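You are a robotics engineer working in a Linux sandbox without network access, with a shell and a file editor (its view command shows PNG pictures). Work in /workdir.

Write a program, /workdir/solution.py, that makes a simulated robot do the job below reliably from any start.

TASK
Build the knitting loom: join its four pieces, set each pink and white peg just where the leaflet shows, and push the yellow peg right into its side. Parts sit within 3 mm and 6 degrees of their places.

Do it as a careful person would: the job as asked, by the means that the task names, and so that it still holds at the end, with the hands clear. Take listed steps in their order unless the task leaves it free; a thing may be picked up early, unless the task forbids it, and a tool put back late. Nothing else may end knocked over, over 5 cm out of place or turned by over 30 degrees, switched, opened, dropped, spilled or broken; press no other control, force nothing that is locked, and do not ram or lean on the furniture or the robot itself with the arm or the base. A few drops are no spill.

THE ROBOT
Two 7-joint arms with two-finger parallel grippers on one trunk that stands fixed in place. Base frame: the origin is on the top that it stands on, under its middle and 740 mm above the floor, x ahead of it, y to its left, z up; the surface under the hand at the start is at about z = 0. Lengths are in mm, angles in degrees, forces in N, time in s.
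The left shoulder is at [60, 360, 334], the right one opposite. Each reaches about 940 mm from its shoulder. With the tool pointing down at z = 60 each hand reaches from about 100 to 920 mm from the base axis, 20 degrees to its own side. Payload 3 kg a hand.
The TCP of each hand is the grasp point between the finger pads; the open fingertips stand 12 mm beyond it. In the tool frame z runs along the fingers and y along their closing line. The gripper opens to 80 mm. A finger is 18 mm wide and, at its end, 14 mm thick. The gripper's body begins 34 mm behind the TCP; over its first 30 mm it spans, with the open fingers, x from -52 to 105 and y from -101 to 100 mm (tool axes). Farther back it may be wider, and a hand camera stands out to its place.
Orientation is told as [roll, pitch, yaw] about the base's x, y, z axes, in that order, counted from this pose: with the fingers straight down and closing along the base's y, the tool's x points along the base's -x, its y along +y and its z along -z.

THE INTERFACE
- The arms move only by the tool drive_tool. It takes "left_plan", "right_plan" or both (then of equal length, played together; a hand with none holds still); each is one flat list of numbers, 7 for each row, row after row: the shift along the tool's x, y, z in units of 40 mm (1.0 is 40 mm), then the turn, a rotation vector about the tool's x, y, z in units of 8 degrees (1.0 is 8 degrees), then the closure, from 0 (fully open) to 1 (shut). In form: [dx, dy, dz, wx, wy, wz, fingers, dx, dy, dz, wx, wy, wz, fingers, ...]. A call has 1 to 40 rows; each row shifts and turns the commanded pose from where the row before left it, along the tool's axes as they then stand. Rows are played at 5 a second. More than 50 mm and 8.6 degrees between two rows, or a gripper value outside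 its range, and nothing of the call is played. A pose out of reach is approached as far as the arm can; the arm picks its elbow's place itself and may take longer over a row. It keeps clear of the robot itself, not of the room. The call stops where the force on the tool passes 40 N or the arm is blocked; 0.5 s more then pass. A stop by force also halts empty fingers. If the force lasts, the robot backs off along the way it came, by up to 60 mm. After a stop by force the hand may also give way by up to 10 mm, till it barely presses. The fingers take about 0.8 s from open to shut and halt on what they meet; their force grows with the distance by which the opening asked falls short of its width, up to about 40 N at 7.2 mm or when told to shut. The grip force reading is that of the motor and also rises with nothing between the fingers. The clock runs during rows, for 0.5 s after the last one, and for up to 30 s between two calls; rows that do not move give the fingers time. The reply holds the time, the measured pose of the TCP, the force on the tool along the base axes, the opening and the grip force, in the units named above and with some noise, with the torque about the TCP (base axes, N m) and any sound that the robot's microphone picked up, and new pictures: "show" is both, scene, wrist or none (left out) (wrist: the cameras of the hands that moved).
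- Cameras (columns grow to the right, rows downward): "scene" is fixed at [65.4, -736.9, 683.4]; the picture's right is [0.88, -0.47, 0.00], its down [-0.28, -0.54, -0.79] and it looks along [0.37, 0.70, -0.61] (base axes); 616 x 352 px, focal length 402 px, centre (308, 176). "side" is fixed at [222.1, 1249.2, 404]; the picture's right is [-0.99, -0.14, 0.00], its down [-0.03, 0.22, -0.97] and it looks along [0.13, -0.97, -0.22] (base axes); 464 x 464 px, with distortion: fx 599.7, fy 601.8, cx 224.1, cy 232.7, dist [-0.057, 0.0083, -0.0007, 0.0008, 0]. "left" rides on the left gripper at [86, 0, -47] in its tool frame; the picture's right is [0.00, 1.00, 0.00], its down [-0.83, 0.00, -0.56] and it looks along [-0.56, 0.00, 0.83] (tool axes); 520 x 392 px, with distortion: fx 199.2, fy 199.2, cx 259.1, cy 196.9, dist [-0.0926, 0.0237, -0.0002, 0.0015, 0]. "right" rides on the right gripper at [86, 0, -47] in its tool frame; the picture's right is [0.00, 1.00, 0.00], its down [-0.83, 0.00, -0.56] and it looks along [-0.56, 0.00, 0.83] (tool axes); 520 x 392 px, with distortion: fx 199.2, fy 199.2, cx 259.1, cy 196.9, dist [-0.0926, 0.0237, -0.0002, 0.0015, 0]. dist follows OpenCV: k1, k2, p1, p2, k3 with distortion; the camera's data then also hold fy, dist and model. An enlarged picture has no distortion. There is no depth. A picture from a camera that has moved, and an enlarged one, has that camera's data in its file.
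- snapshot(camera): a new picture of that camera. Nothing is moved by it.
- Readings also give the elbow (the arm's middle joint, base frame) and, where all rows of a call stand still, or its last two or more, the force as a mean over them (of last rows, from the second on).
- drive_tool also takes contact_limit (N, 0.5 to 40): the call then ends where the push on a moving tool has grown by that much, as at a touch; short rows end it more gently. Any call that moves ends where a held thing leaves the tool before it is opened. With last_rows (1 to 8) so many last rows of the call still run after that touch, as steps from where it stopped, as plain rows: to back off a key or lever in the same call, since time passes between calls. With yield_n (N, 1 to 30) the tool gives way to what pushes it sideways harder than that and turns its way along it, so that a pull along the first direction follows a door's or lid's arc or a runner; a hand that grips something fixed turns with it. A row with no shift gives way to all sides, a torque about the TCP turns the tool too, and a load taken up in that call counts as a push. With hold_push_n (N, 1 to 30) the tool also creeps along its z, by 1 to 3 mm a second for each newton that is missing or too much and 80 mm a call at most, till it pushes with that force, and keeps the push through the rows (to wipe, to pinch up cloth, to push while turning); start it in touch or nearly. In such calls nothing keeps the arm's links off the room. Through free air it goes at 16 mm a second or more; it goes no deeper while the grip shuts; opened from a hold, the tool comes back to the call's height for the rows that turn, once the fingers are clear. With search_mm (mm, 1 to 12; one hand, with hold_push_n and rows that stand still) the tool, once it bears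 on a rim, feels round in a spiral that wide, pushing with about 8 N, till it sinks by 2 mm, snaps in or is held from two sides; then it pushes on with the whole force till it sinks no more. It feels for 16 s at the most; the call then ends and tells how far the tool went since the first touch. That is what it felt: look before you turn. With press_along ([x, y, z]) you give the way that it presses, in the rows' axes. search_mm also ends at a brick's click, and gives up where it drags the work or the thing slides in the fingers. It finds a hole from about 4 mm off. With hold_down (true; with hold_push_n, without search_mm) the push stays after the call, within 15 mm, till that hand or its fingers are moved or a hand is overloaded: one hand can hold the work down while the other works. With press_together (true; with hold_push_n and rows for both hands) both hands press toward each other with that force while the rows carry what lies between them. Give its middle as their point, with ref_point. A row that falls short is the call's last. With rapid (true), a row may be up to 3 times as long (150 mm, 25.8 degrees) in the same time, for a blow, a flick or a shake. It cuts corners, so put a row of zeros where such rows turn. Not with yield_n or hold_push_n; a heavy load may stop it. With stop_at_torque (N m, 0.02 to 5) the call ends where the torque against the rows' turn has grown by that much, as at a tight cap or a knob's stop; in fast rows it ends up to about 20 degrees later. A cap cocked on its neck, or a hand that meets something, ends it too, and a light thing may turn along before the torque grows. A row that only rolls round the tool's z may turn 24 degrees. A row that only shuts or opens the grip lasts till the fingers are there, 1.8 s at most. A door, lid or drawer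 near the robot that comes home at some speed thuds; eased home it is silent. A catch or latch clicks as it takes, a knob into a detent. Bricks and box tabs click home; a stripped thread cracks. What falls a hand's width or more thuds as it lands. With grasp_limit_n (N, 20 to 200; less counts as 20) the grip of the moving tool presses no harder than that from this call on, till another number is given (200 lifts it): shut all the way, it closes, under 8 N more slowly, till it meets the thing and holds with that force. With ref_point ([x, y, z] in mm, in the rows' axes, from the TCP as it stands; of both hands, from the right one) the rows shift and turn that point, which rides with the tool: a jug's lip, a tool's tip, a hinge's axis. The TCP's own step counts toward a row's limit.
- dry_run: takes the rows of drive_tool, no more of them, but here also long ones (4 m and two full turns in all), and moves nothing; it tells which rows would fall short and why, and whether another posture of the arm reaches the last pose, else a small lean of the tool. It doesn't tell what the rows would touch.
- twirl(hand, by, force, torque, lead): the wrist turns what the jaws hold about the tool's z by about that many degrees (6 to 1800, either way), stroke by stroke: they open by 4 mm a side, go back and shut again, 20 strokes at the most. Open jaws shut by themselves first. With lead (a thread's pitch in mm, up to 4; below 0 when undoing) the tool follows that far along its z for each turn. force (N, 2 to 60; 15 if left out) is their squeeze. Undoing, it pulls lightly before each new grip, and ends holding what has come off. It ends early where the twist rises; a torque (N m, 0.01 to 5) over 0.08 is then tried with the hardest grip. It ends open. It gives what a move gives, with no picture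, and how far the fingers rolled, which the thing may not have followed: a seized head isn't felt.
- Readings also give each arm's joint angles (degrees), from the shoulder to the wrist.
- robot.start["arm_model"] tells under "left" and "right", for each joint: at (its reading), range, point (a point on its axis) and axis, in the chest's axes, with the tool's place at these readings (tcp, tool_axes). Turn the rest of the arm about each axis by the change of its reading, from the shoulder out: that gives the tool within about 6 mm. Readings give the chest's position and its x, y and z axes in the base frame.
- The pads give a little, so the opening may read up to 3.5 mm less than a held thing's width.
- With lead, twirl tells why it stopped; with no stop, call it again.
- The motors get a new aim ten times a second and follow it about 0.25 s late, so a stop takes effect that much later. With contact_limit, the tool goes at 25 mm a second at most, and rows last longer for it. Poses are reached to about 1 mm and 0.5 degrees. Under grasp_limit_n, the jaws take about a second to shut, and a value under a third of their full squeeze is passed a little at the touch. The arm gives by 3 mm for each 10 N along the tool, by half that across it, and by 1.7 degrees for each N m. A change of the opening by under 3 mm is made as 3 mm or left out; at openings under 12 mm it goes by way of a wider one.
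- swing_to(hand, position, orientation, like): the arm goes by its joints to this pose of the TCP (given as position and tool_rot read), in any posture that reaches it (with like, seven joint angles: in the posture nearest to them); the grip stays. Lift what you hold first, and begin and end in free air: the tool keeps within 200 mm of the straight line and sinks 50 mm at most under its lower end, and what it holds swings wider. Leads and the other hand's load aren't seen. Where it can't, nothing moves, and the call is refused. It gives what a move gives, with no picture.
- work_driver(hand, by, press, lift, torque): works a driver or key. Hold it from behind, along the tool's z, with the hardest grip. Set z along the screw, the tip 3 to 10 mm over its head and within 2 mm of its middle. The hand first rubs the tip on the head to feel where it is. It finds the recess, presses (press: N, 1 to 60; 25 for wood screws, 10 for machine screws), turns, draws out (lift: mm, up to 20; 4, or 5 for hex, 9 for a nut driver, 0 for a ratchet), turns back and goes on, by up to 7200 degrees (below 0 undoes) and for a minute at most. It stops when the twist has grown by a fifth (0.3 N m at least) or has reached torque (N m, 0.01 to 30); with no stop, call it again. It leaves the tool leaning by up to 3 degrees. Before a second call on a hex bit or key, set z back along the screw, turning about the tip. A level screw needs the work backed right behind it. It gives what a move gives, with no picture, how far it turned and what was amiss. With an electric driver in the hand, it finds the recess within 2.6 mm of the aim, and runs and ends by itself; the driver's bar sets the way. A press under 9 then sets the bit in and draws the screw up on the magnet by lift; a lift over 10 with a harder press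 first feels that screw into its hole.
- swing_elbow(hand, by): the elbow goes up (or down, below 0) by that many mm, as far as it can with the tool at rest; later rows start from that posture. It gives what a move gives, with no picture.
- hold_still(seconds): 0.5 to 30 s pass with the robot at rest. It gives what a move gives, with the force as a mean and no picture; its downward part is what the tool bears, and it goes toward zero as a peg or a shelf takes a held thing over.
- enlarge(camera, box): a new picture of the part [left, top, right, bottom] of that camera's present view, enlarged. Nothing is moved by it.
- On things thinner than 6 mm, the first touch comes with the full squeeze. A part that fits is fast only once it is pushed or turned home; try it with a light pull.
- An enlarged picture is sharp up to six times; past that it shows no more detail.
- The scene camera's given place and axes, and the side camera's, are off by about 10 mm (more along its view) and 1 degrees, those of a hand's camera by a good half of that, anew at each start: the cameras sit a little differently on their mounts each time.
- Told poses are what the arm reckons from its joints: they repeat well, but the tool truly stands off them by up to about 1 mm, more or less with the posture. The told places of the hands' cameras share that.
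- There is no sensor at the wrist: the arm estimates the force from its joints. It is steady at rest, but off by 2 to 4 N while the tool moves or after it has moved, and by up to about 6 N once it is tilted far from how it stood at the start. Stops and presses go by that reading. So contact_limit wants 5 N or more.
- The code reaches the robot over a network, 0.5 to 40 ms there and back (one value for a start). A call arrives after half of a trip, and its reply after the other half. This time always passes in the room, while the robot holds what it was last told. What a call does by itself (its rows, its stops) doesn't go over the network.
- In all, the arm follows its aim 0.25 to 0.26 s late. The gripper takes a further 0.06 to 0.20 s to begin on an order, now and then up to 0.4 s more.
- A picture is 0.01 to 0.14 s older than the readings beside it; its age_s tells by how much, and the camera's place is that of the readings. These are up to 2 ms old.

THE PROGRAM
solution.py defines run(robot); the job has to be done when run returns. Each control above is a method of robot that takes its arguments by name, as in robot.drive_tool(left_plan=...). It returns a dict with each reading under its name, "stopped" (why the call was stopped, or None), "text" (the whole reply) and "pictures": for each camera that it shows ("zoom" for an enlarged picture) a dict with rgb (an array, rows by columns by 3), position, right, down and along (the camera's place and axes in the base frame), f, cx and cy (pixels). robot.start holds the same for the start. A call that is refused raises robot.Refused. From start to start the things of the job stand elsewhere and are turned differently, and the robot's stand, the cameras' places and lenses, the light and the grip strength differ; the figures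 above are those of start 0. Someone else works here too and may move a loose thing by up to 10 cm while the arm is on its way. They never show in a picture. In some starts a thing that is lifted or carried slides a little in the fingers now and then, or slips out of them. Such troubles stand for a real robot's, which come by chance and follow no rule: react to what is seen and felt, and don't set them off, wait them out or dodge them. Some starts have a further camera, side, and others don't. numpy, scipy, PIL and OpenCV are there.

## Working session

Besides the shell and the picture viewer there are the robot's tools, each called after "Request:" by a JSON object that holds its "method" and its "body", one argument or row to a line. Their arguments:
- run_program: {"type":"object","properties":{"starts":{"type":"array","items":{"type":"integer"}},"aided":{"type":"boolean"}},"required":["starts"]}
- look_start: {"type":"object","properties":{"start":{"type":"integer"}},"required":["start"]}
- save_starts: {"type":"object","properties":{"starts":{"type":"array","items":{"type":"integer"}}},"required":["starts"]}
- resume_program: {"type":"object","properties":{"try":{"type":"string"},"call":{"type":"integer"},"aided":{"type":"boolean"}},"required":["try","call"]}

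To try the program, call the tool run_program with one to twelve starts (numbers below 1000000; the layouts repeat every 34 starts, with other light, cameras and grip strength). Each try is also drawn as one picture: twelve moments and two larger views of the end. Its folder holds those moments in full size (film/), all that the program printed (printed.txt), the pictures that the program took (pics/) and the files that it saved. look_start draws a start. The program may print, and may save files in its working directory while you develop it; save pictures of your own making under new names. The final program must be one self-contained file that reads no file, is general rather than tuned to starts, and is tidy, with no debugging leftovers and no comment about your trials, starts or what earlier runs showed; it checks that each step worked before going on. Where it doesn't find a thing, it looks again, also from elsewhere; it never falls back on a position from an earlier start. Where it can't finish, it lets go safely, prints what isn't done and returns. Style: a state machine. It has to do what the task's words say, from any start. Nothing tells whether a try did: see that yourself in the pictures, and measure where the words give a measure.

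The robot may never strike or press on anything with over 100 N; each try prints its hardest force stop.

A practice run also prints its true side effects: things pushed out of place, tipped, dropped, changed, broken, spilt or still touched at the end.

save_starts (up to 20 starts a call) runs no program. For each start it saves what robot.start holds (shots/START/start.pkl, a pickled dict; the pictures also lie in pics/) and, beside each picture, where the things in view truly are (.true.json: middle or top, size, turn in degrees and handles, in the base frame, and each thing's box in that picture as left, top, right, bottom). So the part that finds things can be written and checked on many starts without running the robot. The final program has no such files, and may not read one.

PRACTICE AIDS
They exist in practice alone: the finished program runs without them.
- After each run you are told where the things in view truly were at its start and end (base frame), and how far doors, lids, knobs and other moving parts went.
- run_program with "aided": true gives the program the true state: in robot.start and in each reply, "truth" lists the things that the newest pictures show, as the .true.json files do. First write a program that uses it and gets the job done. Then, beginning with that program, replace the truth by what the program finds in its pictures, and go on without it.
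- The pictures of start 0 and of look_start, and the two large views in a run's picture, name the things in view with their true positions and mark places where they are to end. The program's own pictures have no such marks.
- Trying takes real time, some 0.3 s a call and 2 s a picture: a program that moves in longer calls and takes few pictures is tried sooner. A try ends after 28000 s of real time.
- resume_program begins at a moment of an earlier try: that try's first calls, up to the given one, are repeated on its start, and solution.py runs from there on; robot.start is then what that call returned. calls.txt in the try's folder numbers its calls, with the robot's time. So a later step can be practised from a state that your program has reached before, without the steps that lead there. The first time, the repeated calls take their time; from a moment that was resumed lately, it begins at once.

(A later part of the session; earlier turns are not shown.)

```bash
cd /workdir && cat src/30_finding.py
```

```text
# ---------------------------------------------------------------- finding things

ON_TABLE = (6, 6, 0.7, 0.4, 0.4, 8)
WORK_AREA = ((10, 690), (-1020, 640))
STOCK = {(BAR, "purple"): 1, (BAR, "teal"): 1, (BEND, "teal"): 2, (RACK, "wood"): 2,
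         (PEG, "pink"): 7, (PEG, "white"): 7, (PEG, "yellow"): 1}


class Plan:
    """Pictures laid over one another on level planes.  Maps are indexed [y, x]."""

    def __init__(self, views, area, cell=2.0):
        self.views = views
        self.cell = cell
        self.origin = np.array(area, float)[:, 0]
        self.size = tuple(int(span / cell) for span in np.ptp(area, axis=1))

    def lay(self, view, image, z):
        plane = [[self.cell, 0, self.origin[0]], [0, self.cell, self.origin[1]], [0, 0, z], [0, 0, 1]]
        return cv2.warpPerspective(image, view.matrix @ plane, self.size, flags=cv2.WARP_INVERSE_MAP | cv2.INTER_LINEAR)

    def evidence(self, colour, heights):
        """How much of a colour the pictures show at these heights over each cell."""
        shown, weight = (sum(self.lay(view, image(view), z) for view in self.views for z in heights)
                         for image in (lambda view: view.likeness(colour) * view.clear, lambda view: view.clear))
        return shown / np.maximum(weight, 0.6 * len(heights))

    def places(self, rows, columns):
        return self.origin + self.cell * np.c_[columns, rows]

    def spot(self, evidence, outline, yaws, least, count, band=(3, 8)):
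        """Poses at which an outline is filled with evidence and a band round it isn't, the best first."""
        half = math.ceil((np.linalg.norm(outline, axis=1).max() + band[1]) / self.cell)
        scores = []
        for yaw in yaws:
            inside = np.zeros((2 * half + 1,) * 2, np.uint8)
            corners = np.array(outline) @ frame(yaw=yaw)[:2, :2].T / self.cell + half
            cv2.fillPoly(inside, [np.int32(np.round(corners * 16))], 1, shift=4)
            away = cv2.distanceTransform(1 - inside, cv2.DIST_L2, 5) * self.cell
            ring = (away >= band[0]) & (away <= band[1])
            kernel = np.float32(inside / inside.sum() - ring / ring.sum())
            scores.append(cv2.filter2D(evidence, -1, kernel, borderType=cv2.BORDER_CONSTANT))
        best, places = np.max(scores, 0), []
        while len(places) < count and best.max() > least:
            row, column = map(int, np.unravel_index(best.argmax(), best.shape))
            yaw = yaws[np.argmax([score[row, column] for score in scores])]
            places.append(frame(*self.places(row, column)[0], 0, yaw))
            cv2.circle(best, (column, row), max(4, half // 3), 0, -1)
        return places


def fit_each(thing, views, reach):
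    """Fits a thing in each of the views that show enough of it."""
    fits = [fit_shape(thing.shape, [thing.colour], thing.pose, [view], (6, 6, 3, 0.8, 0.8, 5), reach) for view in views]
    return [fit for fit in fits if sum(match.sought for match in fit.matches) > 80]


def confirm_flat(shape, colour, guess, views):
    """The piece or rack that lies near a guess, and how well it fits."""
    thing = Thing(shape, colour, levelled(fit_shape(shape, [colour], guess, views, ON_TABLE, 14).pose))
    return thing, np.mean([fit.quality for fit in fit_each(thing, views, 14)] or [0])


def find_flat(plan, shape, colour, count, known):
    """Up to `count` pieces or racks of one shape and colour that aren't among the known things."""
    yaws = np.arange(0, 360 if shape is BEND else 180, 7.5)
    evidence = plan.evidence(colour, [shape.height * 0.7])
    found = []
    for place in plan.spot(evidence, shape.outline - shape.middle[:2], yaws, 0.4, count + 3) if count else []:
        if all(norm(place[:2, 3] - thing.place[:2]) > 28 for thing in known + [thing for thing, _ in found]):
            found.append(confirm_flat(shape, colour, place @ frame(*-shape.middle[:2]), plan.views))
            if found[-1][1] < 0.55:
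                found.pop()
    return [thing for thing, _ in sorted(found, key=lambda item: -item[1])[:count]]


def find_flats(plan, known=()):
    """The known pieces and all the other pieces and racks."""
    things = list(known)
    for (shape, colour), count in STOCK.items():
        if shape is not PEG:
            things += find_flat(plan, shape, colour, count - len(of_kind(things, shape, colour)), things)
    return things


def of_kind(things, shape, colour):
    return [thing for thing in things if thing.shape is shape and thing.colour == colour]


def lying_pose(place, on_cradle=False):
    """A peg that lies with its middle at this place and its head toward the place's x."""
    height, slope = (15.7, 0) if on_cradle else (6.5, 2.3)
    return place @ frame(z=height, pitch=90 - slope) @ frame(z=-PEG_LENGTH / 2)


def covered(place, things):
    """Whether a rack or a piece lies at this place."""
    return any(thing.shape in (RACK, BAR, BEND) and thing.shape.covers(carry(inv(thing.pose), place[:3, 3]))
               for thing in things)


def overlap(peg, other):
    return other.shape is PEG and np.linalg.norm(peg.balls()[:, None, :3] - other.balls()[:, :3], axis=2).min() < 7


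def peg_colouring(views, colour, pose, others):
    """How much of its colour is seen along a peg, to its left and to its right: a row for each point in sight."""
    axis = carry(pose, np.outer([20, 28, 35, 41, 45, 48, 50], [0, 0, 1]))
    rows = []
    for view in views:
        across = np.cross(pose[:3, 2], axis[-1] - view.eye)
        points = axis[in_sight(view, axis, others)][:, None] + np.outer([0, -11, 11], across / norm(across))
        rows.append(view.sample(view.likeness(colour), view.project(points)))
    return np.vstack(rows)


def peg_score(fit, shades):
    """From 0 to 1: how well a peg's edges fit, and how clearly its colour stands out on both sides."""
    return (fit.quality + shades[:, 0].mean() - shades[:, 1:].mean(0).max()) / 2 if len(shades) > 2 else 0.0


def peg_guesses(plan, colour, things):
    """Poses at which a peg of this colour may lie or stand, each with its uncertainty."""
    guesses = []
    for on_cradle in (False, True) if colour == "yellow" else (False,):
        evidence = plan.evidence(colour, [lying_pose(np.eye(4), on_cradle)[2, 3]])
        guesses += [(lying_pose(place @ frame(yaw=turn) @ frame(-3), on_cradle), 6)
                    for place in plan.spot(evidence, rectangle(46, 8), np.arange(0, 180, 10), 0.3, 8)
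                    if not covered(place, things) for turn in (0, 180)]
    if colour == "yellow":
        return guesses + [(bar.pose @ SIDE_HOLE @ frame(z=-PEG_TIP), 3) for bar in of_kind(things, BAR, "purple")]
    standing = plan.spot(plan.evidence(colour, [34, 42, 49]), arc(3.5, 0, 330, 12), [0], 0.16, 18, (6, 11))
    return (guesses + [(place, 6) for place in standing if not covered(place, things)]
            + [(host.pose @ seat, 3) for host in things if host.shape is not PEG for seat in host.shape.peg_seats])


def find_pegs(plan, colour, things):
    """The pegs of one colour, standing or lying, that aren't among the things; the surest first."""
    candidates = []
    for guess, reach in peg_guesses(plan, colour, things):
        near = [thing for thing in things if apart(thing.pose, guess) < (90 if thing.shape is PEG else 200)]
        fit = fit_shape(PEG, [colour], guess, plan.views, ON_TABLE, reach, near)
        shades = peg_colouring(plan.views, colour, fit.pose, near)
        candidates.append((peg_score(fit, shades), Thing(PEG, colour, fit.pose), len(shades), near))
    found = []
    for score, peg, shown, near in sorted(candidates, key=lambda candidate: -candidate[0]):
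        if (score > 0.56 and not any(overlap(peg, other) for other in near + found)
                and len(peg_colouring(plan.views, colour, peg.pose, near + found)) > 0.45 * shown):
            found.append(peg)
    return found[:STOCK[PEG, colour]]


def cradle_under(peg):
    return Thing(CRADLE, "wood", frame(*carry(peg.pose, [0, 0, 29])[:2], 0, heading(peg.pose[:3, 2])))


def side_hole_contrast(view, bar_pose):
    """How much the place of the side hole differs from the wall beside it; near 0 on the plain side."""
    patch = np.mgrid[-7:7.1:0.5, -7:7.1:0.5, :1].reshape(3, -1).T

    def roughness(along):
        light = view.sample(view.tints[..., 2], view.project(carry(bar_pose @ frame(along) @ SIDE_HOLE, patch)))
        light = cv2.GaussianBlur(light.reshape(29, 29), (0, 0), 1.5).ravel()
        shading = np.c_[patch[:, :2], patch[:, 0] ** 2, np.ones(len(patch))]
        return np.std(light - shading @ np.linalg.lstsq(shading, light, rcond=None)[0])

    return roughness(0) - min(roughness(-19), roughness(19))


class Clutter:
    """Whatever else stands on the table, carved out of the space in which the pictures don't show the table."""
    CELL = 6.0
    LEAFLET_SLOPE = math.tan(math.radians(61))

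    def __init__(self, views, things):
        plan = Plan(views, ((-60, 900), (-1200, 900)), self.CELL)
        bare, known = [], []
        for view in views:
            bare.append(cv2.erode(np.float32(view.likeness("table") > 0.5) * view.clear, np.ones((3, 3))))
            mask = np.zeros(view.clear.shape, np.uint8)
            for thing in things:
                view.fill(mask, thing.bounds, 1)
            known.append(cv2.dilate(mask, np.ones((13, 13))))

        def count(masks, z):
            return sum(plan.lay(view, np.float32(mask), z) for view, mask in zip(views, masks))

        free = count(bare, 0) > 0.3
        self.outline = self._table_outline(plan, free)
        self.wall = self._far_edge()
        cells = plan.places(*np.indices(free.shape).reshape(2, -1))
        on_table = (outside(cells, self.outline) < -self.CELL).reshape(free.shape)
        unexplained = count([view.clear * (1 - mask) for view, mask in zip(views, known)], 0) > 0.5
        solid = cv2.morphologyEx(np.uint8(on_table & unexplained & ~free), cv2.MORPH_OPEN, np.ones((2, 2)))
        heights, rising = np.zeros(free.shape), solid > 0
        for z in range(15, 301, 15):
            heights[rising] = z
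            rising &= count(bare, z) < 0.3
        self._slope_leaflets(solid, heights, (cells @ self.wall[:2] - self.wall[2]).reshape(free.shape))
        self.balls = self._stack(plan, heights)

    @staticmethod
    def _table_outline(plan, free):
        _, labels, stats, _ = cv2.connectedComponentsWithStats(cv2.morphologyEx(np.uint8(free), cv2.MORPH_OPEN,
                                                                                np.ones((3, 3))))
        cells = plan.places(*np.nonzero(labels == 1 + stats[1:, cv2.CC_STAT_AREA].argmax()))
        return cv2.approxPolyDP(cv2.convexHull(np.float32(cells)), 6, True)[:, 0]

    def _far_edge(self):
        """The wall behind the table, as its normal and its distance from the origin."""
        normals = (np.roll(self.outline, -1, 0) - self.outline)[:, ::-1] * [1, -1]
        longest = np.argmax(normals[:, 0] * (normals[:, 0] > 2 * np.abs(normals[:, 1])))
        normal = normals[longest] / norm(normals[longest])
        return np.r_[normal, self.outline[longest] @ normal]

    def _slope_leaflets(self, solid, heights, depth):
        """A wide thing that reaches back to the wall is a leaflet, and leans back."""
        count, labels = cv2.connectedComponents(cv2.morphologyEx(solid, cv2.MORPH_CLOSE, np.ones((3, 3))))
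        for label in range(1, count):
            part = labels == label
            if part.sum() * self.CELL ** 2 > 40000 and depth[part].max() > -60:
                heights[part] = np.minimum(self.LEAFLET_SLOPE * (depth[part] - depth[part].min() + self.CELL), 265)

    def _stack(self, plan, heights):
        lowest_near = cv2.erode(heights, np.ones((3, 3)))
        rows, columns = np.nonzero(heights)
        balls = [(*place, z, self.CELL / 2) for place, row, column in zip(plan.places(rows, columns), rows, columns)
                 for z in np.arange(heights[row, column], lowest_near[row, column] - 1, -14)]
        return np.array(balls).reshape(-1, 4)


# ---------------------------------------------------------------- calibrating the cameras

PAD_CORNERS = np.array([(8.8, 9.7, 10.1), (11.85, 7.73, -6.2), (-6.3, 7.43, -6.47)])


def pad_contour(width):
    """The edges of the black finger pads, in the tool's frame."""
    tip, near, far = PAD_CORNERS + [0, width / 2, 0]
    inward = np.array([0, -5, 0])
    edges = [(tip + inward, tip), (tip, near), (near, far), (far, far + inward)]
    points = np.vstack([np.linspace(a, b, 10)[1:-1] for a, b in edges])
    tangents = np.repeat([(b - a) / norm(b - a) for a, b in edges], 8, axis=0)
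    outward = np.repeat([(0, 0, 1), (0, 1, 0), (0, 1, 0), (-1, 0, 0)], 8, axis=0)
    both = [np.vstack([part, part * [1, -1, 1]]) for part in (points, tangents, outward)]
    return Contour(*both, np.full(64, Contour.SKYLINE))


def match_pads(view, reach):
    contour = pad_contour(view.width)
    contour = contour.select(view.contains(view.project(carry(view.tool, contour.points)), 8))
    return match_edges(view, contour, view.tool, ["black"], reach)


def learn_table_colour(camera, views):
    grid = np.c_[np.mgrid[150:450:10, -700:400:10].reshape(2, -1).T, np.zeros(3300)]
    tints = [view.sample(view.tints, pixels[view.contains(pixels)]) for view in views for pixels in [view.project(grid)]]
    camera.table = np.median(np.vstack(tints), axis=0)


def find_pads(camera, views):
    """Tries out shifts of the camera on its mount until the pads are where they belong."""
    shifts = np.mgrid[-15:15.1:1.5, -15:15.1:1.5, -35:35.1:2.5].reshape(3, -1).T
    scores = np.zeros(len(shifts))
    for view in views:
        contour = pad_contour(view.width)
        for sign in (1, -1):
            points = carry(view.tool, (contour.points - 1.5 * sign * contour.outward)[::2])
            points = points[view.contains(view.project(points, view.told))]
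            if len(points):
                pixels = view.project(points - (shifts @ view.told[:3, :3].T)[:, None], view.told)
                scores += sign * view.sample(view.likeness("black"), pixels).sum(1)
    camera.error = frame(*shifts[scores.argmax()])


def adjust(cameras, pads, sightings):
    """Finds the cameras' errors and the things' places that agree best with all the matched edges."""
    def settle(values):
        for camera, six in zip(cameras, values[:6 * len(cameras)].reshape(-1, 6)):
            camera.error = twist(six)
        for (thing, _), (x, y, yaw) in zip(sightings, values[6 * len(cameras):].reshape(-1, 3)):
            thing.pose = frame(x, y, 0, yaw)

    def weighed(match, pose, spread):
        return match.misses(pose) / (match.view.scale(pose[:3, 3]) * spread * math.sqrt(len(match.points) / 4 + 1))

    def misses(values):
        settle(values)
        return np.concatenate([values[:6 * len(cameras)] / slack]
                              + [weighed(match, match.view.tool, 0.15) for match in pads]
                              + [weighed(match, thing.pose, 0.7) for thing, fits in sightings
                                 for fit in fits for match in fit.matches])

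    tilt = 0.6 if sightings else 0.02
    slack = np.tile([6, 6, 15, tilt, tilt, 0.6], len(cameras))
    start = [untwist(camera.error) for camera in cameras]
    start += [[*thing.pose[:2, 3], yaw_of(thing.pose)] for thing, _ in sightings]
    settle(least_squares(misses, np.concatenate(start), loss="soft_l1", f_scale=0.5, max_nfev=15).x)


def calibrate_on_fingers(views):
    cameras = list({id(view.camera): view.camera for view in views}.values())
    for camera in cameras:
        own = [view for view in views if view.camera is camera]
        learn_table_colour(camera, own)
        find_pads(camera, own)
    for reach in (8, 5, 2.5):
        adjust(cameras, [match_pads(view, reach) for view in views], [])


def calibrate_on_things(views, things):
    cameras = list({id(view.camera): view.camera for view in views}.values())
    pads = [match_pads(view, 2.5) for view in views]
    for reach in (14, 4):
        adjust(cameras, pads, [(thing, fit_each(thing, views, reach)) for thing in things])
```

```bash
cd /workdir && cat src/40_arms.py src/50_world.py src/55_loom.py
```

```text
# ---------------------------------------------------------------- moving the arms

class Trouble(Exception):
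    """A step did not go as it should."""


class Rig:
    """The robot's controls, its latest readings and its two arms."""

    def __init__(self, robot):
        self.robot = robot
        self.readings = dict(robot.start)
        self.arms = [Arm(self, "right", -1), Arm(self, "left", 1)]

    def call(self, control, **arguments):
        try:
            reply = getattr(self.robot, control)(**arguments)
        except self.robot.Refused as refusal:
            raise Trouble(f"{control} was refused: {refusal}") from None
        if control != "dry_run":
            self.readings.update(reply)
        return reply


class Arm:
    """One arm with its hand and camera.

    A stance is a tool pose told from the arm's base: bearing, radius, height, yaw from the bearing, pitch, roll.
    """
    SHOULDER_HEIGHT = 334.0
    TILES = ([30, 0, 270, 181], [250, 0, 490, 181], [30, 160, 270, 341], [250, 160, 490, 341])

    def __init__(self, rig, name, side):
        self.rig = rig
        self.name = name
        self.side = side
        self.base = np.add(rig.readings["arm_model"][name]["point"][0], rig.readings["chest position"]) * [1, 1, 0]
        self.lens = {key: rig.readings["pictures"][name].get(key) for key in ("f", "cx", "cy", "dist")}
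        self.camera = Camera()
        self.closure = 0.0

    def reading(self, name):
        return np.array(self.rig.readings[f"{self.name}_{name}"], float)

    @property
    def pose(self):
        roll, pitch, yaw = self.reading("tool_rot")
        return frame(*self.reading("position"), yaw, pitch, roll) @ FINGERS_DOWN

    @property
    def width(self):
        return float(self.reading("gripper_width"))

    @property
    def force(self):
        return self.reading("wrist_force")

    @property
    def other(self):
        return next(arm for arm in self.rig.arms if arm is not self)

    def stance(self, pose):
        offset = pose[:3, 3] - self.base
        turn = (pose @ FINGERS_DOWN)[:3, :3]
        yaw = wrap(yaw_of(turn) - heading(offset) + 45 * self.side) - 45 * self.side
        return np.array([heading(offset), norm(offset[:2]), offset[2], yaw,
                         -math.degrees(math.asin(turn[2, 0])), heading(turn[2, :0:-1])])

    def pose_at(self, stance):
        bearing, radius, z, yaw, pitch, roll = stance
        place = carry(frame(*self.base, bearing), [radius, 0, z])
        return frame(*place, bearing + yaw, pitch, roll) @ FINGERS_DOWN

    def spare_reach(self, pose):
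        """How far the pose is from the limits of the elbow, in mm, and of the wrist's roll, in degrees."""
        bearing, _, _, yaw, _, _ = self.stance(pose)
        sideways = np.cross([0, 0, 1], frame(yaw=bearing)[:3, 0])
        outward = np.cross(pose[:3, 2], sideways)
        wrist = pose[:3, 3] - 207 * pose[:3, 2] - 88 * outward / norm(outward)
        span = norm(wrist - self.base - [0, 0, self.SHOULDER_HEIGHT])
        return min(span - 216, 700 - span, 105 - self.side * yaw, 195 + self.side * yaw)

    def balls(self, with_hand):
        """Balls that cover the base and the upper arm, and perhaps the rest of the arm."""
        joints = [self.base, self.base + [0, 0, self.SHOULDER_HEIGHT], self.reading("elbow")]
        if with_hand:
            joints += list(carry(self.pose, [[0, 0, -260], [0, 0, -60]]))
        return np.array([[*(self.base - [85, 0, 0]), 108]]
                        + [[*point, 85] for a, b in zip(joints, joints[1:]) for point in np.linspace(a, b, 7)])

    def rows(self, poses, step=40.0, turn=8.0):
        """Rows along straight lines from the present pose through the poses; None stands for a row of rest."""
        here, rows = self.pose, []
        for pose in poses:
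            six = np.zeros(6) if pose is None else untwist(inv(here) @ pose)
            count = max(1, math.ceil(norm(six[:3]) / step), math.ceil(norm(six[3:]) / turn))
            shift, spin = six[:3] / count, six[3:] / count
            for _ in range(count):
                rows.append([*(shift / 40), *(spin / 8), self.closure])
                shift = shift @ twist([0, 0, 0, *spin])[:3, :3]
            here = here if pose is None else pose
        return rows

    def play(self, rows, **options):
        """Plays rows; tells why they were stopped, or None."""
        for first in range(0, len(rows), 40):
            plan = {f"{self.name}_plan": [float(value) for row in rows[first:first + 40] for value in row]}
            stopped = self.rig.call("drive_tool", **plan, **options)["stopped"]
            if stopped:
                return stopped
        return None

    def try_move(self, *poses, step=40.0, turn=8.0, **options):
        return self.play(self.rows(poses, step, turn), **options)

    def move(self, *poses, **options):
        """Moves through the poses and makes sure that the hand arrives."""
        stopped = self.try_move(*poses, **options)
        miss = untwist(inv(self.pose) @ next(pose for pose in poses[::-1] if pose is not None))
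        if stopped or norm(miss[:3]) > 8 or norm(miss[3:]) > 4:
            raise Trouble(f"the {self.name} hand did not arrive: {stopped or 'out of reach'}")

    def can_follow(self, poses):
        """Whether the robot says that the hand can go through these poses from where it is."""
        rows = self.rows(poses, math.inf, math.inf)
        reply = self.rig.call("dry_run", **{f"{self.name}_plan": [float(value) for row in rows for value in row]})
        return not any("fall short" in key for key in reply)

    def grip(self, width, **options):
        self.closure = 1 - width / OPEN
        self.try_move(None, **options)

    def perch(self, bearing):
        """Swings the camera high over the table, into a relaxed posture; the bearing counts toward the middle."""
        yaw = -self.side * bearing
        tool = self.pose_at([yaw, 320, 470, 0, 25, 0]) @ frame(*-MOUNT[:3, 3])
        stopped = self.rig.call("swing_to", hand=self.name, position=tool[:3, 3].tolist(), orientation=[0, 25, yaw],
                                like=[bearing, 0, 0, 110, 0, 100, 0])["stopped"]
        if stopped:
            raise Trouble(f"the {self.name} arm was stopped: {stopped}")

    def picture(self, box):
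        reply = self.rig.call("enlarge", camera=self.name, box=[float(edge) for edge in box])
        return View(reply["pictures"]["zoom"], self.camera, self.width,
                    np.vstack([self.balls(False), self.other.balls(True)]))

    def tiles(self):
        return [self.picture(box) for box in self.TILES]

    def look(self, points):
        """An enlarged picture that shows these points as far as the camera does."""
        seen = carry(inv(self.pose @ MOUNT @ self.camera.error), points)
        rays = np.clip(seen[:, :2] / np.maximum(seen[:, 2:], 10), -1.5, 1.5)
        squares = (rays ** 2).sum(1, keepdims=True)
        k1, k2 = (0, 0) if self.lens["dist"] is None else self.lens["dist"][:2]
        pixels = [self.lens["cx"], self.lens["cy"]] + self.lens["f"] * rays * (1 + k1 * squares + k2 * squares ** 2)
        size = np.array([520.0, 392.0])
        low, high = np.clip(pixels.min(0) - 6, 0, size), np.clip(pixels.max(0) + 6, 0, size)
        half = size / 2 * np.clip(((high - low) / size).max(), 1 / 6, 0.95)
        middle = np.clip((low + high) / 2, half, size - half)
        return self.picture(np.r_[middle - half, middle + half])
# ---------------------------------------------------------------- keeping clear

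WRIST_BOX = ((-55, 55), (-55, 55), (-300, -150))
TRUNK_BALLS = np.array([[-5, 0, z, 70] for z in range(0, 701, 35)], float)
FLOOR = np.mgrid[60:640:15, -930:660:15].reshape(2, -1).T.astype(float)


def lowest_points(pose, boxes):
    boxes = np.asarray(boxes, float)
    return carry(pose, boxes.mean(2))[:, 2] - np.ptp(boxes, axis=2) @ np.abs(pose[2, :3]) / 2


class Room:
    """The obstacles at one moment, and the questions that a plan asks about them."""
    CELL = 4.0
    CORNER = np.array([-200.0, -1200.0])

    def __init__(self, clutter, things, arms):
        self.wall, self.table = clutter.wall, clutter.outline
        self.large = np.vstack([TRUNK_BALLS] + [arm.balls(False)[:8] for arm in arms])
        self.small = np.vstack([clutter.balls] + [thing.balls() for thing in things])
        self.tree = cKDTree(self.small[:, :3])

    def gap(self, pose, boxes, limit):
        """The least distance, up to the limit, from boxes at this pose to an obstacle."""
        boxes = np.asarray(boxes, float)
        middles, sizes = carry(pose, boxes.mean(2)), np.ptp(boxes, axis=2)
        spans = np.linalg.norm(sizes, axis=1) / 2 + limit + 8
        near = set().union(*self.tree.query_ball_point(middles, spans, return_sorted=False))
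        balls = np.vstack([self.large, self.small[list(near)]])
        to_balls = box_distance(carry(inv(pose), balls[:, :3]), boxes) - balls[:, 3:]
        to_wall = self.wall[2] - middles[:, :2] @ self.wall[:2] - sizes @ np.abs(self.wall[:2] @ pose[:2, :3]) / 2
        return min(limit, to_balls.min(), to_wall.min() - 10)

    def hand_gap(self, pose, width, limit):
        boxes = hand_boxes(width) + [WRIST_BOX]
        lowest = lowest_points(pose, boxes)
        return -1.0 if lowest[:6].min() < 0.5 or lowest[6:].min() < 6 else self.gap(pose, boxes, limit)

    def sight_gap(self, point, eye):
        """How closely the line of sight to a point passes an obstacle."""
        line = point + np.outer(np.arange(20, 90, 6), (eye - point) / norm(eye - point))
        distances, nearest = self.tree.query(line)
        return (distances - self.small[nearest, 3]).min()

    def free_space(self, places, above=-1.0):
        """For places on the table, the distance to its edge or to an obstacle that rises above a height."""
        free = np.zeros((550, 275), np.uint8)
        cv2.fillPoly(free, [np.int32((self.table - self.CORNER) / self.CELL)], 1)
        if above > 0:
            free[:, :int((self.wall[2] - self.CORNER[0]) / self.CELL)] = 1
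        balls = np.vstack([self.large, self.small])
        balls = balls[balls[:, 2] + balls[:, 3] > above]
        for column, row, radius in np.unique(np.int32(np.round(np.c_[balls[:, :2] - self.CORNER, balls[:, 3]]
                                                               / self.CELL)), axis=0).tolist():
            cv2.circle(free, (column, row), radius, 0, -1)
        cells = np.clip(np.int32(np.round((places - self.CORNER) / self.CELL)), 0, np.array(free.shape[::-1]) - 1)
        return cv2.distanceTransform(free, cv2.DIST_L2, 5)[cells[..., 1], cells[..., 0]] * self.CELL

    def route(self, arm, start, goal, width, load=None):
        """Poses that lead up, round the arm's base and down to the goal; None if there is no clear way.

        A load is a shape and its pose in the hand.  Everything passes above the height of a peg.
        """
        def hang(pose):
            lowest = lowest_points(pose, hand_boxes(width)).min()
            return pose[2, 3] - (min(lowest, carry(pose @ load[1], load[0].bounds)[:, 2].min()) if load else lowest)

        def clear(pose):
            return (self.hand_gap(pose, width, 16) >= 16
                    and (load is None or self.gap(pose @ load[1], [load[0].box], 12) >= 12))

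        first, last = arm.stance(start), arm.stance(goal)
        least = max(hang(start), hang(goal))
        for height, radius in itertools.product((least + 85, least + 160, 300), (None, 420, 340)):
            high = [np.r_[stance[:2], max(stance[2], height), stance[3:]] for stance in (first, last)]
            corners = high if radius is None else [high[0], *(np.r_[s[0], radius, s[2:]] for s in high), high[1]]
            way = [arm.pose_at(corners[0])]
            for a, b in zip(corners, corners[1:]):
                span = np.abs(b - a) * [math.radians(max(a[1], b[1])) / 110, 1 / 110, 1 / 110, 1 / 24, 1 / 24, 1 / 24]
                count = math.ceil(max(span.max(), abs(b[0] - a[0] + b[3] - a[3]) / 24, 1e-3))
                way += [arm.pose_at(stance) for stance in np.linspace(a, b, count + 1)[1:]]
            if all(arm.spare_reach(pose) > -3 for pose in way[1:]) and all(clear(pose) for pose in way[1:-1]):
                return [way[0], None, *way[1:], None, goal]
        return None
# ---------------------------------------------------------------- the loom

# The loom's frame is in its middle, on the table, with the purple bar at -y and its side hole facing -y.
# As on the leaflet, the pegs alternate all the way round, with a white one in the middle of the purple bar.
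PIECES = {"purple bar": frame(y=-50), "right bend": frame(57.5), "left bend": frame(-57.5, yaw=180),
          "teal bar": frame(y=50)}
BENDS = {"right bend": -1, "left bend": 1}
HOLES = ([("purple bar", k) for k in range(3)] + [("right bend", k) for k in range(4)]
         + [("teal bar", k) for k in (2, 1, 0)] + [("left bend", k) for k in range(4)])
PEG_SEATS = {f"{('pink', 'white')[number % 2]} peg {number // 2 + 1}": hole for number, hole in enumerate(HOLES)}
YELLOW = "yellow peg"
KINDS = {"purple bar": (BAR, "purple"), "right bend": (BEND, "teal"), "left bend": (BEND, "teal"),
         "teal bar": (BAR, "teal"), **{seat: (PEG, seat.split()[0]) for seat in [*PEG_SEATS, YELLOW]}}
STEPS = [["purple bar"], list(BENDS), ["teal bar"], *([seat for seat in PEG_SEATS if seat.startswith(colour)]
                                                      for colour in ("pink", "white")), [YELLOW]]


def open_socket(bend, seat):
    """The middle of the socket of a seated bend that takes the teal bar."""
    return carry(bend.pose, [5, -50 * BENDS[seat], 0])


@dataclass
class Berth:
    """A place for a thing.  The thing goes in along its own -z, by `depth`, at the mouths given in its frame."""
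    seat: str
    hosts: list
    offset: np.ndarray
    depth: float = 0.0
    mouths: tuple = ((0, 0, 0),)

    @property
    def pose(self):
        if len(self.hosts) == 2:
            right, left = map(open_socket, self.hosts, BENDS)
            span = right - left
            slope = math.degrees(math.asin(span[2] / norm(span)))
            return frame(*(right + left) / 2, heading(span), -slope) @ self.offset
        return self.hosts[0].pose @ self.offset if self.hosts else self.offset

    def turned(self, turn):
        return replace(self, offset=self.offset @ turn)


class Loom:
    """The site and the things that sit in their seats so far."""

    def __init__(self, site=None):
        self.site = site
        self.parts = {}

    @property
    def pieces(self):
        return [self.parts[seat] for seat in PIECES if seat in self.parts]

    def berth(self, seat):
        """The berth of a seat, or None while the pieces that form it are missing."""
        if seat == "purple bar":
            return Berth(seat, [], self.site @ PIECES[seat])
        needs = list(BENDS) if seat == "teal bar" else [PEG_SEATS[seat][0] if seat in PEG_SEATS else "purple bar"]
        if any(piece not in self.parts for piece in needs):
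            return None
        hosts = [self.parts[piece] for piece in needs]
        if seat == "teal bar":
            return Berth(seat, hosts, np.eye(4), HEIGHT, ((62, 0, 0), (-62, 0, 0)))
        if seat in BENDS:
            return Berth(seat, hosts, inv(PIECES["purple bar"]) @ PIECES[seat], HEIGHT, ((5, 50 * BENDS[seat], 0),))
        if seat == YELLOW:
            return Berth(seat, hosts, SIDE_HOLE @ frame(z=-PEG_TIP), PEG_TIP)
        return Berth(seat, hosts, hosts[0].shape.peg_seats[PEG_SEATS[seat][1]], PEG_TIP)

    def misfit(self, seat, thing):
        """How far, in mm, a thing is from its seat."""
        berth = self.berth(seat)
        if thing.shape is PEG:
            return max(norm(carry(thing.pose, [0, 0, z]) - carry(berth.pose, [0, 0, z])) for z in (PEG_TIP, 35))
        return min(np.linalg.norm(thing.bounds - carry(berth.pose @ turn, thing.shape.bounds), axis=1).max()
                   for turn in symmetries(thing))

    def take(self, seat, thing):
        """Records a thing as seated; the teal bar's frame is turned to agree with the loom's."""
        if seat == "teal bar" and thing.pose[:3, 0] @ self.berth(seat).pose[:3, 0] < 0:
            thing.pose = thing.pose @ frame(yaw=180)
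        self.parts[seat] = thing

    @classmethod
    def finished(cls, site):
        """How the loom would stand at a site."""
        loom = cls(site)
        for seat, kind in KINDS.items():
            loom.parts[seat] = Thing(*kind, loom.berth(seat).pose)
        return loom


def symmetries(thing):
    """The turns that leave a thing looking the same."""
    if thing.shape is PEG and thing.upright:
        return [frame(yaw=yaw) for yaw in range(0, 360, 15)]
    return [frame(), frame(yaw=180)] if (thing.shape, thing.colour) == (BAR, "teal") else [frame()]
```

```bash
cd /workdir && cat src/60_planning.py; cat dev/build.sh dev/dbg.py dev/data.py
```

```text
# ---------------------------------------------------------------- planning

@dataclass(eq=False)
class Grasp:
    """The tool's pose in a thing's frame; `joints` are the dovetail seats that its camera sees well."""
    pose: np.ndarray
    opening: float
    cost: float
    joints: tuple = ()


def tip_depth(lean):
    """How far the lowest edge of a leaning fingertip is below the TCP."""
    return 12 * math.cos(math.radians(lean)) + 9 * abs(math.sin(math.radians(lean)))


LEANS = {0: 0.0, 15: 1.2, -15: 2.0, 30: 2.5, 42: 4.5}
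BAR_GRASPS = [Grasp(tool_frame(x, 0, 2.5 + tip_depth(lean), yaw, lean), 46, cost + abs(x) / 25,
                    ("teal bar",) * (lean in (0, 15) and x * math.cos(math.radians(yaw)) <= 0))
              for lean, cost in LEANS.items() for x in (0, -19, 19) for yaw in (0, 180)]
BEND_GRASPS = [Grasp(frame(yaw=side * along) @ tool_frame(49.5, 0, 2.5 + tip_depth(lean), -side * 90, lean), 46,
                     cost + abs(along - 30) / 60, (seat,) * (lean in (0, 15) and along >= 15))
               for lean, cost in LEANS.items() for seat, side in BENDS.items() for along in range(-45, 61, 15)]
UPRIGHT_GRASPS = [Grasp(tool_frame(0, 0, 38 - abs(lean) / 20, 0, lean), 24, cost) for lean, cost in LEANS.items()]
SLANT_GRASP = Grasp(inv(lying_pose(frame())) @ tool_frame(10.5, 0, 1.5 + tip_depth(45), 0, 45), 24, 0.0)
CROSS_GRASPS = [Grasp(frame(z=28, pitch=-90) @ tool_frame(0, 0, 6.9, yaw), 26, 0.0) for yaw in (0, 180)]


def grasps_for(thing):
    if thing.shape is not PEG:
        return BAR_GRASPS if thing.shape is BAR else BEND_GRASPS
    if thing.upright:
        return UPRIGHT_GRASPS
    return CROSS_GRASPS + [SLANT_GRASP] * (thing.colour != "yellow")


def suits(grasp, berth):
    """Whether a thing can be put into a berth with this grasp."""
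    if berth.depth == HEIGHT:
        return berth.seat in grasp.joints
    return (berth.pose @ grasp.pose)[2, 2] < -0.67


@dataclass
class Task:
    """One thing, turned by one of its symmetries, goes into a berth."""
    thing: Thing
    turn: np.ndarray
    berth: Berth
    arm: Arm
    grasp: Grasp
    cost: float

    @property
    def pick(self):
        return self.thing.pose @ self.turn @ self.grasp.pose

    @property
    def over_pick(self):
        return raised(self.pick, 72)

    def over_berth(self, held):
        """The tool's pose from which the berth is first looked at: higher if the camera looks at it flatly."""
        tool = self.berth.pose @ frame(z=self.berth.depth + 9) @ inv(held)
        return raised(tool, 40 if self.berth.seat == YELLOW or tool[2, 0] < -0.4 else 0)


def rate(room, arm, tool, opening, sight):
    """The cost of having the hand at a pose, where it has to see a point; infinite if it can't be there."""
    spare = min(arm.spare_reach(tool), arm.spare_reach(raised(tool, max(0.0, 125 - tool[2, 3]))))
    gap = room.hand_gap(tool, opening, 14) if spare > 0 else 0
    if gap < 1.2:
        return math.inf
    return (5 * ramp(gap, 8, 1) ** 2 + 0.5 * ramp(gap, 14, 4) + 2 * ramp(spare, 25, 0)
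            + abs(arm.stance(tool)[3] + 30 * arm.side) / 400
            + ramp(room.sight_gap(sight, carry(raised(tool, 25), MOUNT[:3, 3])), 8, 1))


class Planner:
    """Chooses arms, grasps and places for the things as they stand now."""

    def __init__(self, arms, clutter, things):
        self.arms = arms
        self.clutter = clutter
        self.things = things

    def room(self, without=(), extra=()):
        """The room without some things; the yellow peg's cradle leaves space for the fingers."""
        cradled = any(thing.colour == "yellow" for thing in without)
        things = [thing for thing in self.things if thing not in without and not (cradled and thing.shape is CRADLE)]
        return Room(self.clutter, things + list(extra), self.arms)

    def holds(self, thing, room=None):
        """For each arm and grasp that can take the thing: the cost and the best turn."""
        room = room or self.room([thing])
        holds = {}
        for arm, grasp in itertools.product(self.arms, grasps_for(thing)):
            costs = [rate(room, arm, thing.pose @ turn @ grasp.pose, grasp.opening, raised(thing.pose, 22)[:3, 3])
                     for turn in (symmetries(thing) if thing.shape is PEG else [frame()])]
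            if min(costs) < math.inf:
                holds[arm, grasp] = grasp.cost + min(costs), symmetries(thing)[np.argmin(costs)]
        return holds

    @staticmethod
    def settings(room, arm, grasp, berth):
        """The ways to put a thing into a berth with an arm and a grasp, as (cost, turned berth), the best first."""
        if not suits(grasp, berth):
            return []
        model = Thing(*KINDS.get(berth.seat, (PEG if berth.depth else BEND, "")), berth.pose)
        mouth = raised(berth.pose, 16)[:3, 3]
        ways = [(rate(room, arm, way.pose @ grasp.pose, grasp.opening, mouth), way)
                for way in map(berth.turned, symmetries(model))]
        return sorted((way for way in ways if way[0] < math.inf), key=lambda way: way[0])

    def tasks(self, thing, berths):
        """The ways to bring a thing straight into one of the berths, the best first."""
        room, tasks = self.room([thing]), []
        for (arm, grasp), (cost, turn) in sorted(self.holds(thing, room).items(), key=lambda hold: hold[1][0]):
            if len(tasks) >= 12 and cost > sorted(task.cost for task in tasks)[0] + 1:
                break
            for berth in berths:
                tasks += [Task(thing, turn, way, arm, grasp, cost + more)
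                          for more, way in self.settings(room, arm, grasp, berth)[:2]]
        return sorted(tasks, key=lambda task: task.cost)

    def detours(self, thing, berths, reserved):
        """Ways to lay a thing on a free spot, clear of the reserved things, from where it can go on to a berth."""
        room = self.room([thing], reserved)
        first = self.holds(thing)
        later = self.room([other for other in self.things if other is thing or other.shape in (BAR, BEND) and reserved])
        second = {(arm, grasp): grasp.cost + way[0] for arm in self.arms for grasp in grasps_for(thing)
                  for berth in berths for way in self.settings(later, arm, grasp, berth)[:1]}
        space = np.minimum(room.free_space(FLOOR), room.free_space(FLOOR, 40) - 30)
        reach = [np.min([np.abs(np.linalg.norm(FLOOR - arm.base[:2], axis=1) - 500) for arm, _ in holds]
                        or [FLOOR[:, 0] * math.inf], axis=0) for holds in (first, second)]
        needed = 40 if thing.shape is PEG else 55
        costs = (4 * ramp(space, needed + 60, needed) + 3 * ramp(np.maximum(*reach), 120, 300)
                 + np.linalg.norm(FLOOR - thing.place[:2], axis=1) / 600)
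        costs[(space < needed) | (np.maximum(*reach) > 290)] = math.inf
        tasks = []
        while costs.min() < math.inf and len(tasks) < 12:
            spot, cost = FLOOR[costs.argmin()], costs.min()
            costs[np.linalg.norm(FLOOR - spot, axis=1) < 50] = math.inf
            for yaw in range(0, 360, 30):
                tasks += self._stopover(thing, frame(*spot, 0, yaw), room, first, second, cost)
        return sorted(tasks, key=lambda task: task.cost)

    @staticmethod
    def _stopover(thing, place, room, first, second, cost):
        if thing.shape is PEG:
            pose = place if thing.upright else lying_pose(place)
        else:
            pose = place @ frame(*-thing.shape.middle[:2])
        if room.gap(pose, [thing.shape.box], 15) < 15:
            return []

        def cheapest(costs):
            best = math.inf, None, None
            for (arm, grasp), own in sorted(costs.items(), key=lambda item: item[1]):
                if own < best[0] - 0.7:
                    total = own + rate(room, arm, pose @ grasp.pose, grasp.opening, raised(pose, 22)[:3, 3])
                    best = (total, arm, grasp) if total < best[0] else best
            return best

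        onward = cheapest(second)[0]
        there, arm, grasp = cheapest({hold: first[hold][0] for hold in first if onward < math.inf})
        return [Task(thing, first[arm, grasp][1], Berth("", [], pose), arm, grasp, cost + there + onward)] if arm else []

    def sites(self):
        """Places for the loom that are roomy and in reach, each with a rough cost."""
        model = Loom.finished(frame())
        rim = np.vstack([piece.bounds[::3, :2] for piece in model.pieces] + [[(0, 65), (0, -65), (0, 0)]])
        rim = np.vstack([rim, [(x, y) for x in (-5, 43) for y in (-90, -125)]])
        holes = np.array([model.parts[seat].pose[:2, 3] for seat in PEG_SEATS])
        yaws = range(0, 360, 15)
        spots = FLOOR[(np.abs(FLOOR[:, 1]) < 620) & (FLOOR[:, 0] > 130)]
        rims, holes = (np.array([spots[:, None] + points @ frame(yaw=yaw)[:2, :2].T for yaw in yaws])
                       for points in (rim, holes))
        pieces = [thing for thing in self.things if thing.shape in (BAR, BEND)]
        room = self.room(pieces)
        low, middle, high = (room.free_space(rims, above).min(2) for above in (-1, 40, 75))
        costs = 3 * ramp(low, 70, 20) ** 2 + 2 * ramp(middle, 110, 30) ** 2 + 4 * ramp(high, 140, 50) ** 2
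        costs[(low < 20) | (high < 50)] = math.inf
        for piece in pieces:
            if piece.colour == "teal":
                costs += 1.5 * (cKDTree(piece.balls()[:, :2]).query(rims[:, :, :-4], distance_upper_bound=50)[0].min(2)
                                < SITE_MARGIN + 5)
        radii = {arm: np.linalg.norm(holes - arm.base[:2], axis=3) for arm in self.arms}
        strain = {arm: 8 * ramp(radii[arm].max(2), 745, 785) + 4 * ramp(radii[arm].min(2), 320, 200)
                  for arm in self.arms}
        for arms in {frozenset(arm for arm, _ in self.holds(peg, self.room(pieces + [peg])))
                     for peg in self.things if peg.shape is PEG}:
            costs += np.min([strain[arm] for arm in arms], axis=0) if arms else 0
        for yaw, row in zip(yaws, costs):
            for _ in range(3):
                if row.min() < costs.min() + 6:
                    yield row.min(), frame(*spots[row.argmin()], 0, yaw)
                    row = np.where(np.linalg.norm(spots - spots[row.argmin()], axis=1) < 45, math.inf, row)

    def choose_site(self):
        """The site at which all the seats can be served with the least trouble."""
        parts = [thing for thing in self.things if thing.shape in (BAR, BEND) or thing.colour == "yellow"]
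        holds = {thing: self.holds(thing) for thing in parts}
        bare = self.room([thing for thing in parts if thing.shape is not PEG])
        best = math.inf, None
        for cost, site in sorted(self.sites(), key=lambda item: item[0]):
            if cost >= best[0] - 2:
                break
            loom = Loom.finished(site)
            full = self.room([thing for thing in self.things if thing.shape not in (RACK, CRADLE)],
                             [loom.parts[seat] for seat in PEG_SEATS])
            costs = {}
            for thing, seat in itertools.product(parts, [*PIECES, YELLOW]):
                if (thing.shape, thing.colour) == KINDS[seat]:
                    free = thing.colour == "teal" and in_the_way(thing, loom)
                    detour = 0 if free else 5 if seat == YELLOW else 1.5
                    costs[thing, seat] = min(
                        [grasp.cost + way[0] + min(detour, holds[thing].get((arm, grasp), [math.inf])[0])
                         for arm in self.arms for grasp in grasps_for(thing)
                         for way in self.settings(full if seat == YELLOW else bare, arm, grasp, loom.berth(seat))[:1]],
                        default=math.inf)
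            bends = of_kind(parts, BEND, "teal")
            cost += sum(value for (_, seat), value in costs.items() if seat not in BENDS)
            cost += min(sum(costs[pair] for pair in zip(bends, seats)) for seats in itertools.permutations(BENDS))
            best = (cost, site) if cost < best[0] else best
        return best[1]


SITE_MARGIN = 32.0


def in_the_way(thing, loom):
    """Whether a loose thing lies where the pieces of this finished loom and the fingers that lay them will be."""
    ring = np.vstack([piece.balls()[:, :2] for piece in loom.pieces])
    return cKDTree(ring).query(thing.balls()[:, :2])[0].min() < SITE_MARGIN


def vantages(room, arms, point, bearing):
    """Arms and tool poses, the best first, that show a point slantwise from about this bearing."""
    found = []
    for arm, aside, turn, lean, away in itertools.product(arms, (0, -20, 20, -38, 38), (0, -30, 30, -60, 60),
                                                          (0, 20), (165, 120)):
        eye = point + carry(frame(yaw=bearing + aside), [away, 0, 185])
        tool = tool_frame(*eye, bearing + aside + 180 + turn, lean) @ frame(*-MOUNT[:3, 3])
        x, y, depth = carry(inv(tool @ MOUNT), point)
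        if (abs(x) < 0.8 * depth and -0.65 * depth < y < 0.2 * depth and arm.spare_reach(tool) > 10
                and room.hand_gap(tool, OPEN, 25) >= 25 and room.sight_gap(point, eye) > 5):
            found.append((2 * abs(aside) + abs(turn) + lean - away / 2, arm, tool))
    return sorted(found, key=lambda item: item[0])
#!/bin/bash
cd /workdir; python3 - "$@" <<'P'
import glob,sys
parts=[open(f).read().strip('\n') for f in sorted(glob.glob('src/*.py'))]
open('dev/sol.py','w').write('\n\n\n'.join(parts)+'\n')
open('solution.py','w').write('\n\n\n'.join(parts+[open(f).read().strip('\n') for f in sys.argv[1:]])+'\n')
P
import sys; sys.path.insert(0,'/workdir/dev')
from sol import *
import pickle,glob
np.set_printoptions(precision=2,suppress=True,linewidth=200)
def draw(view,fits,sc=1.5):
    im=cv2.resize(view.rgb[...,::-1],None,fx=sc,fy=sc,interpolation=cv2.INTER_CUBIC)
    for shape,f in fits:
        c=shape.contour(carry(inv(f.pose),view.eye))
        for u in view.project(carry(f.pose,c.points)): cv2.circle(im,tuple(int(x) for x in np.clip(((u+.5)*sc-.5)*16,-1e6,1e6)),8,(0,0,255),-1,cv2.LINE_AA,4)
        for m in f.matches:
            if m.view is view:
                for u,e in zip(m.pixels,m.misses(f.pose)):
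                    if abs(e)<.9: cv2.circle(im,tuple(int(x) for x in ((u+.5)*sc-.5)*16),10,(0,255,0),-1,cv2.LINE_AA,4)
    return im
def sheet(ims,nc,path='/workdir/pics/m.png'):
    H=max(i.shape[0] for i in ims);W=max(i.shape[1] for i in ims)
    M=np.zeros((H*((len(ims)+nc-1)//nc),W*nc,3),np.uint8)
    for k,i in enumerate(ims): M[k//nc*H:k//nc*H+i.shape[0],k%nc*W:k%nc*W+i.shape[1]]=i if i.ndim==3 else i[...,None]
    cv2.imwrite(path,M)
def arm_balls(rd,own):
    out=[]
    for h in('left','right'):
        y=360 if h=='left' else -360
        pts=[[60,y,0],[60,y,334],rd[h+'_elbow']]
        if h!=own:
            R=frame(0,0,0,*rd[h+'_tool_rot'][::-1])@FINGERS_DOWN; p=np.array(rd[h+'_position'])
            pts+=[p-260*R[:3,2],p-60*R[:3,2]]
        out.append([-25,y,0,108])
        pts=np.array(pts,float)
        for a,b in zip(pts,pts[1:]): out+=[[*q,85] for q in np.linspace(a,b,7)]
    return out
def survey_views(s):
    from data import survey
    C={h:Camera() for h in('left','right')}; V=[View(p,C[h],80,arm_balls(rd,h)) for h,ps,rd in survey(s) for p in ps[1:]]
    for c in C.values(): learn_table_colour(c,[v for v in V if v.camera is c])
    return V,C
SH = [BAR,BEND,RACK,PEG,CRADLE]
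def loadview(f):
    p,e,t,w,fits=pickle.load(open(f,'rb')); c=Camera(); c.error=e; c.table=t
    return View(p,c,w),[(SH[k] if k>=0 else RING,q) for k,q in fits]
def ortho(p):
    u,_,v=np.linalg.svd(p[:3,:3]); q=p.copy(); q[:3,:3]=u@v; return q
def cached(s):
    V,C=survey_views(s); E,S=pickle.load(open(f'/workdir/dev/cal{s}.pkl','rb'))
    for c,e in zip(C.values(),E): c.error=e
    return V,C,[Thing(SH[k],c,ortho(p)) for c,k,p in S]
def crop(v,im,p,sc,half=90):
    u=np.int32(v.project(p)*sc)+200; return cv2.copyMakeBorder(im,200,200,200,200,0)[u[1]-half:u[1]+half,u[0]-half:u[0]+half].copy()
import pickle,glob,cv2,numpy as np,json,os
ST=[('right',a) for a in(-80,-45,-10,25,60)]+[('left',a) for a in(-45,-10,25,60)]
def pic(f):
    j=json.load(open(f[:-3]+'json')); j={k:(np.array(v) if isinstance(v,list) else v) for k,v in j.items()}
    j['rgb']=cv2.imread(f)[...,::-1].copy(); return j
def survey(s):
    d=f'/workdir/runs/010_start{s}'; fs=sorted(f for f in glob.glob(d+'/pics/*.png') if not os.path.basename(f).startswith('000'))
    return [(h,[pic(f) for f in fs[5*k:5*k+5]],pickle.load(open(f'{d}/sv_{h}{a}.pkl','rb'))[1]) for k,(h,a) in enumerate(ST)]
STARTS=[0,1,2,4,8,10,12,14,17,22,23,25]
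```

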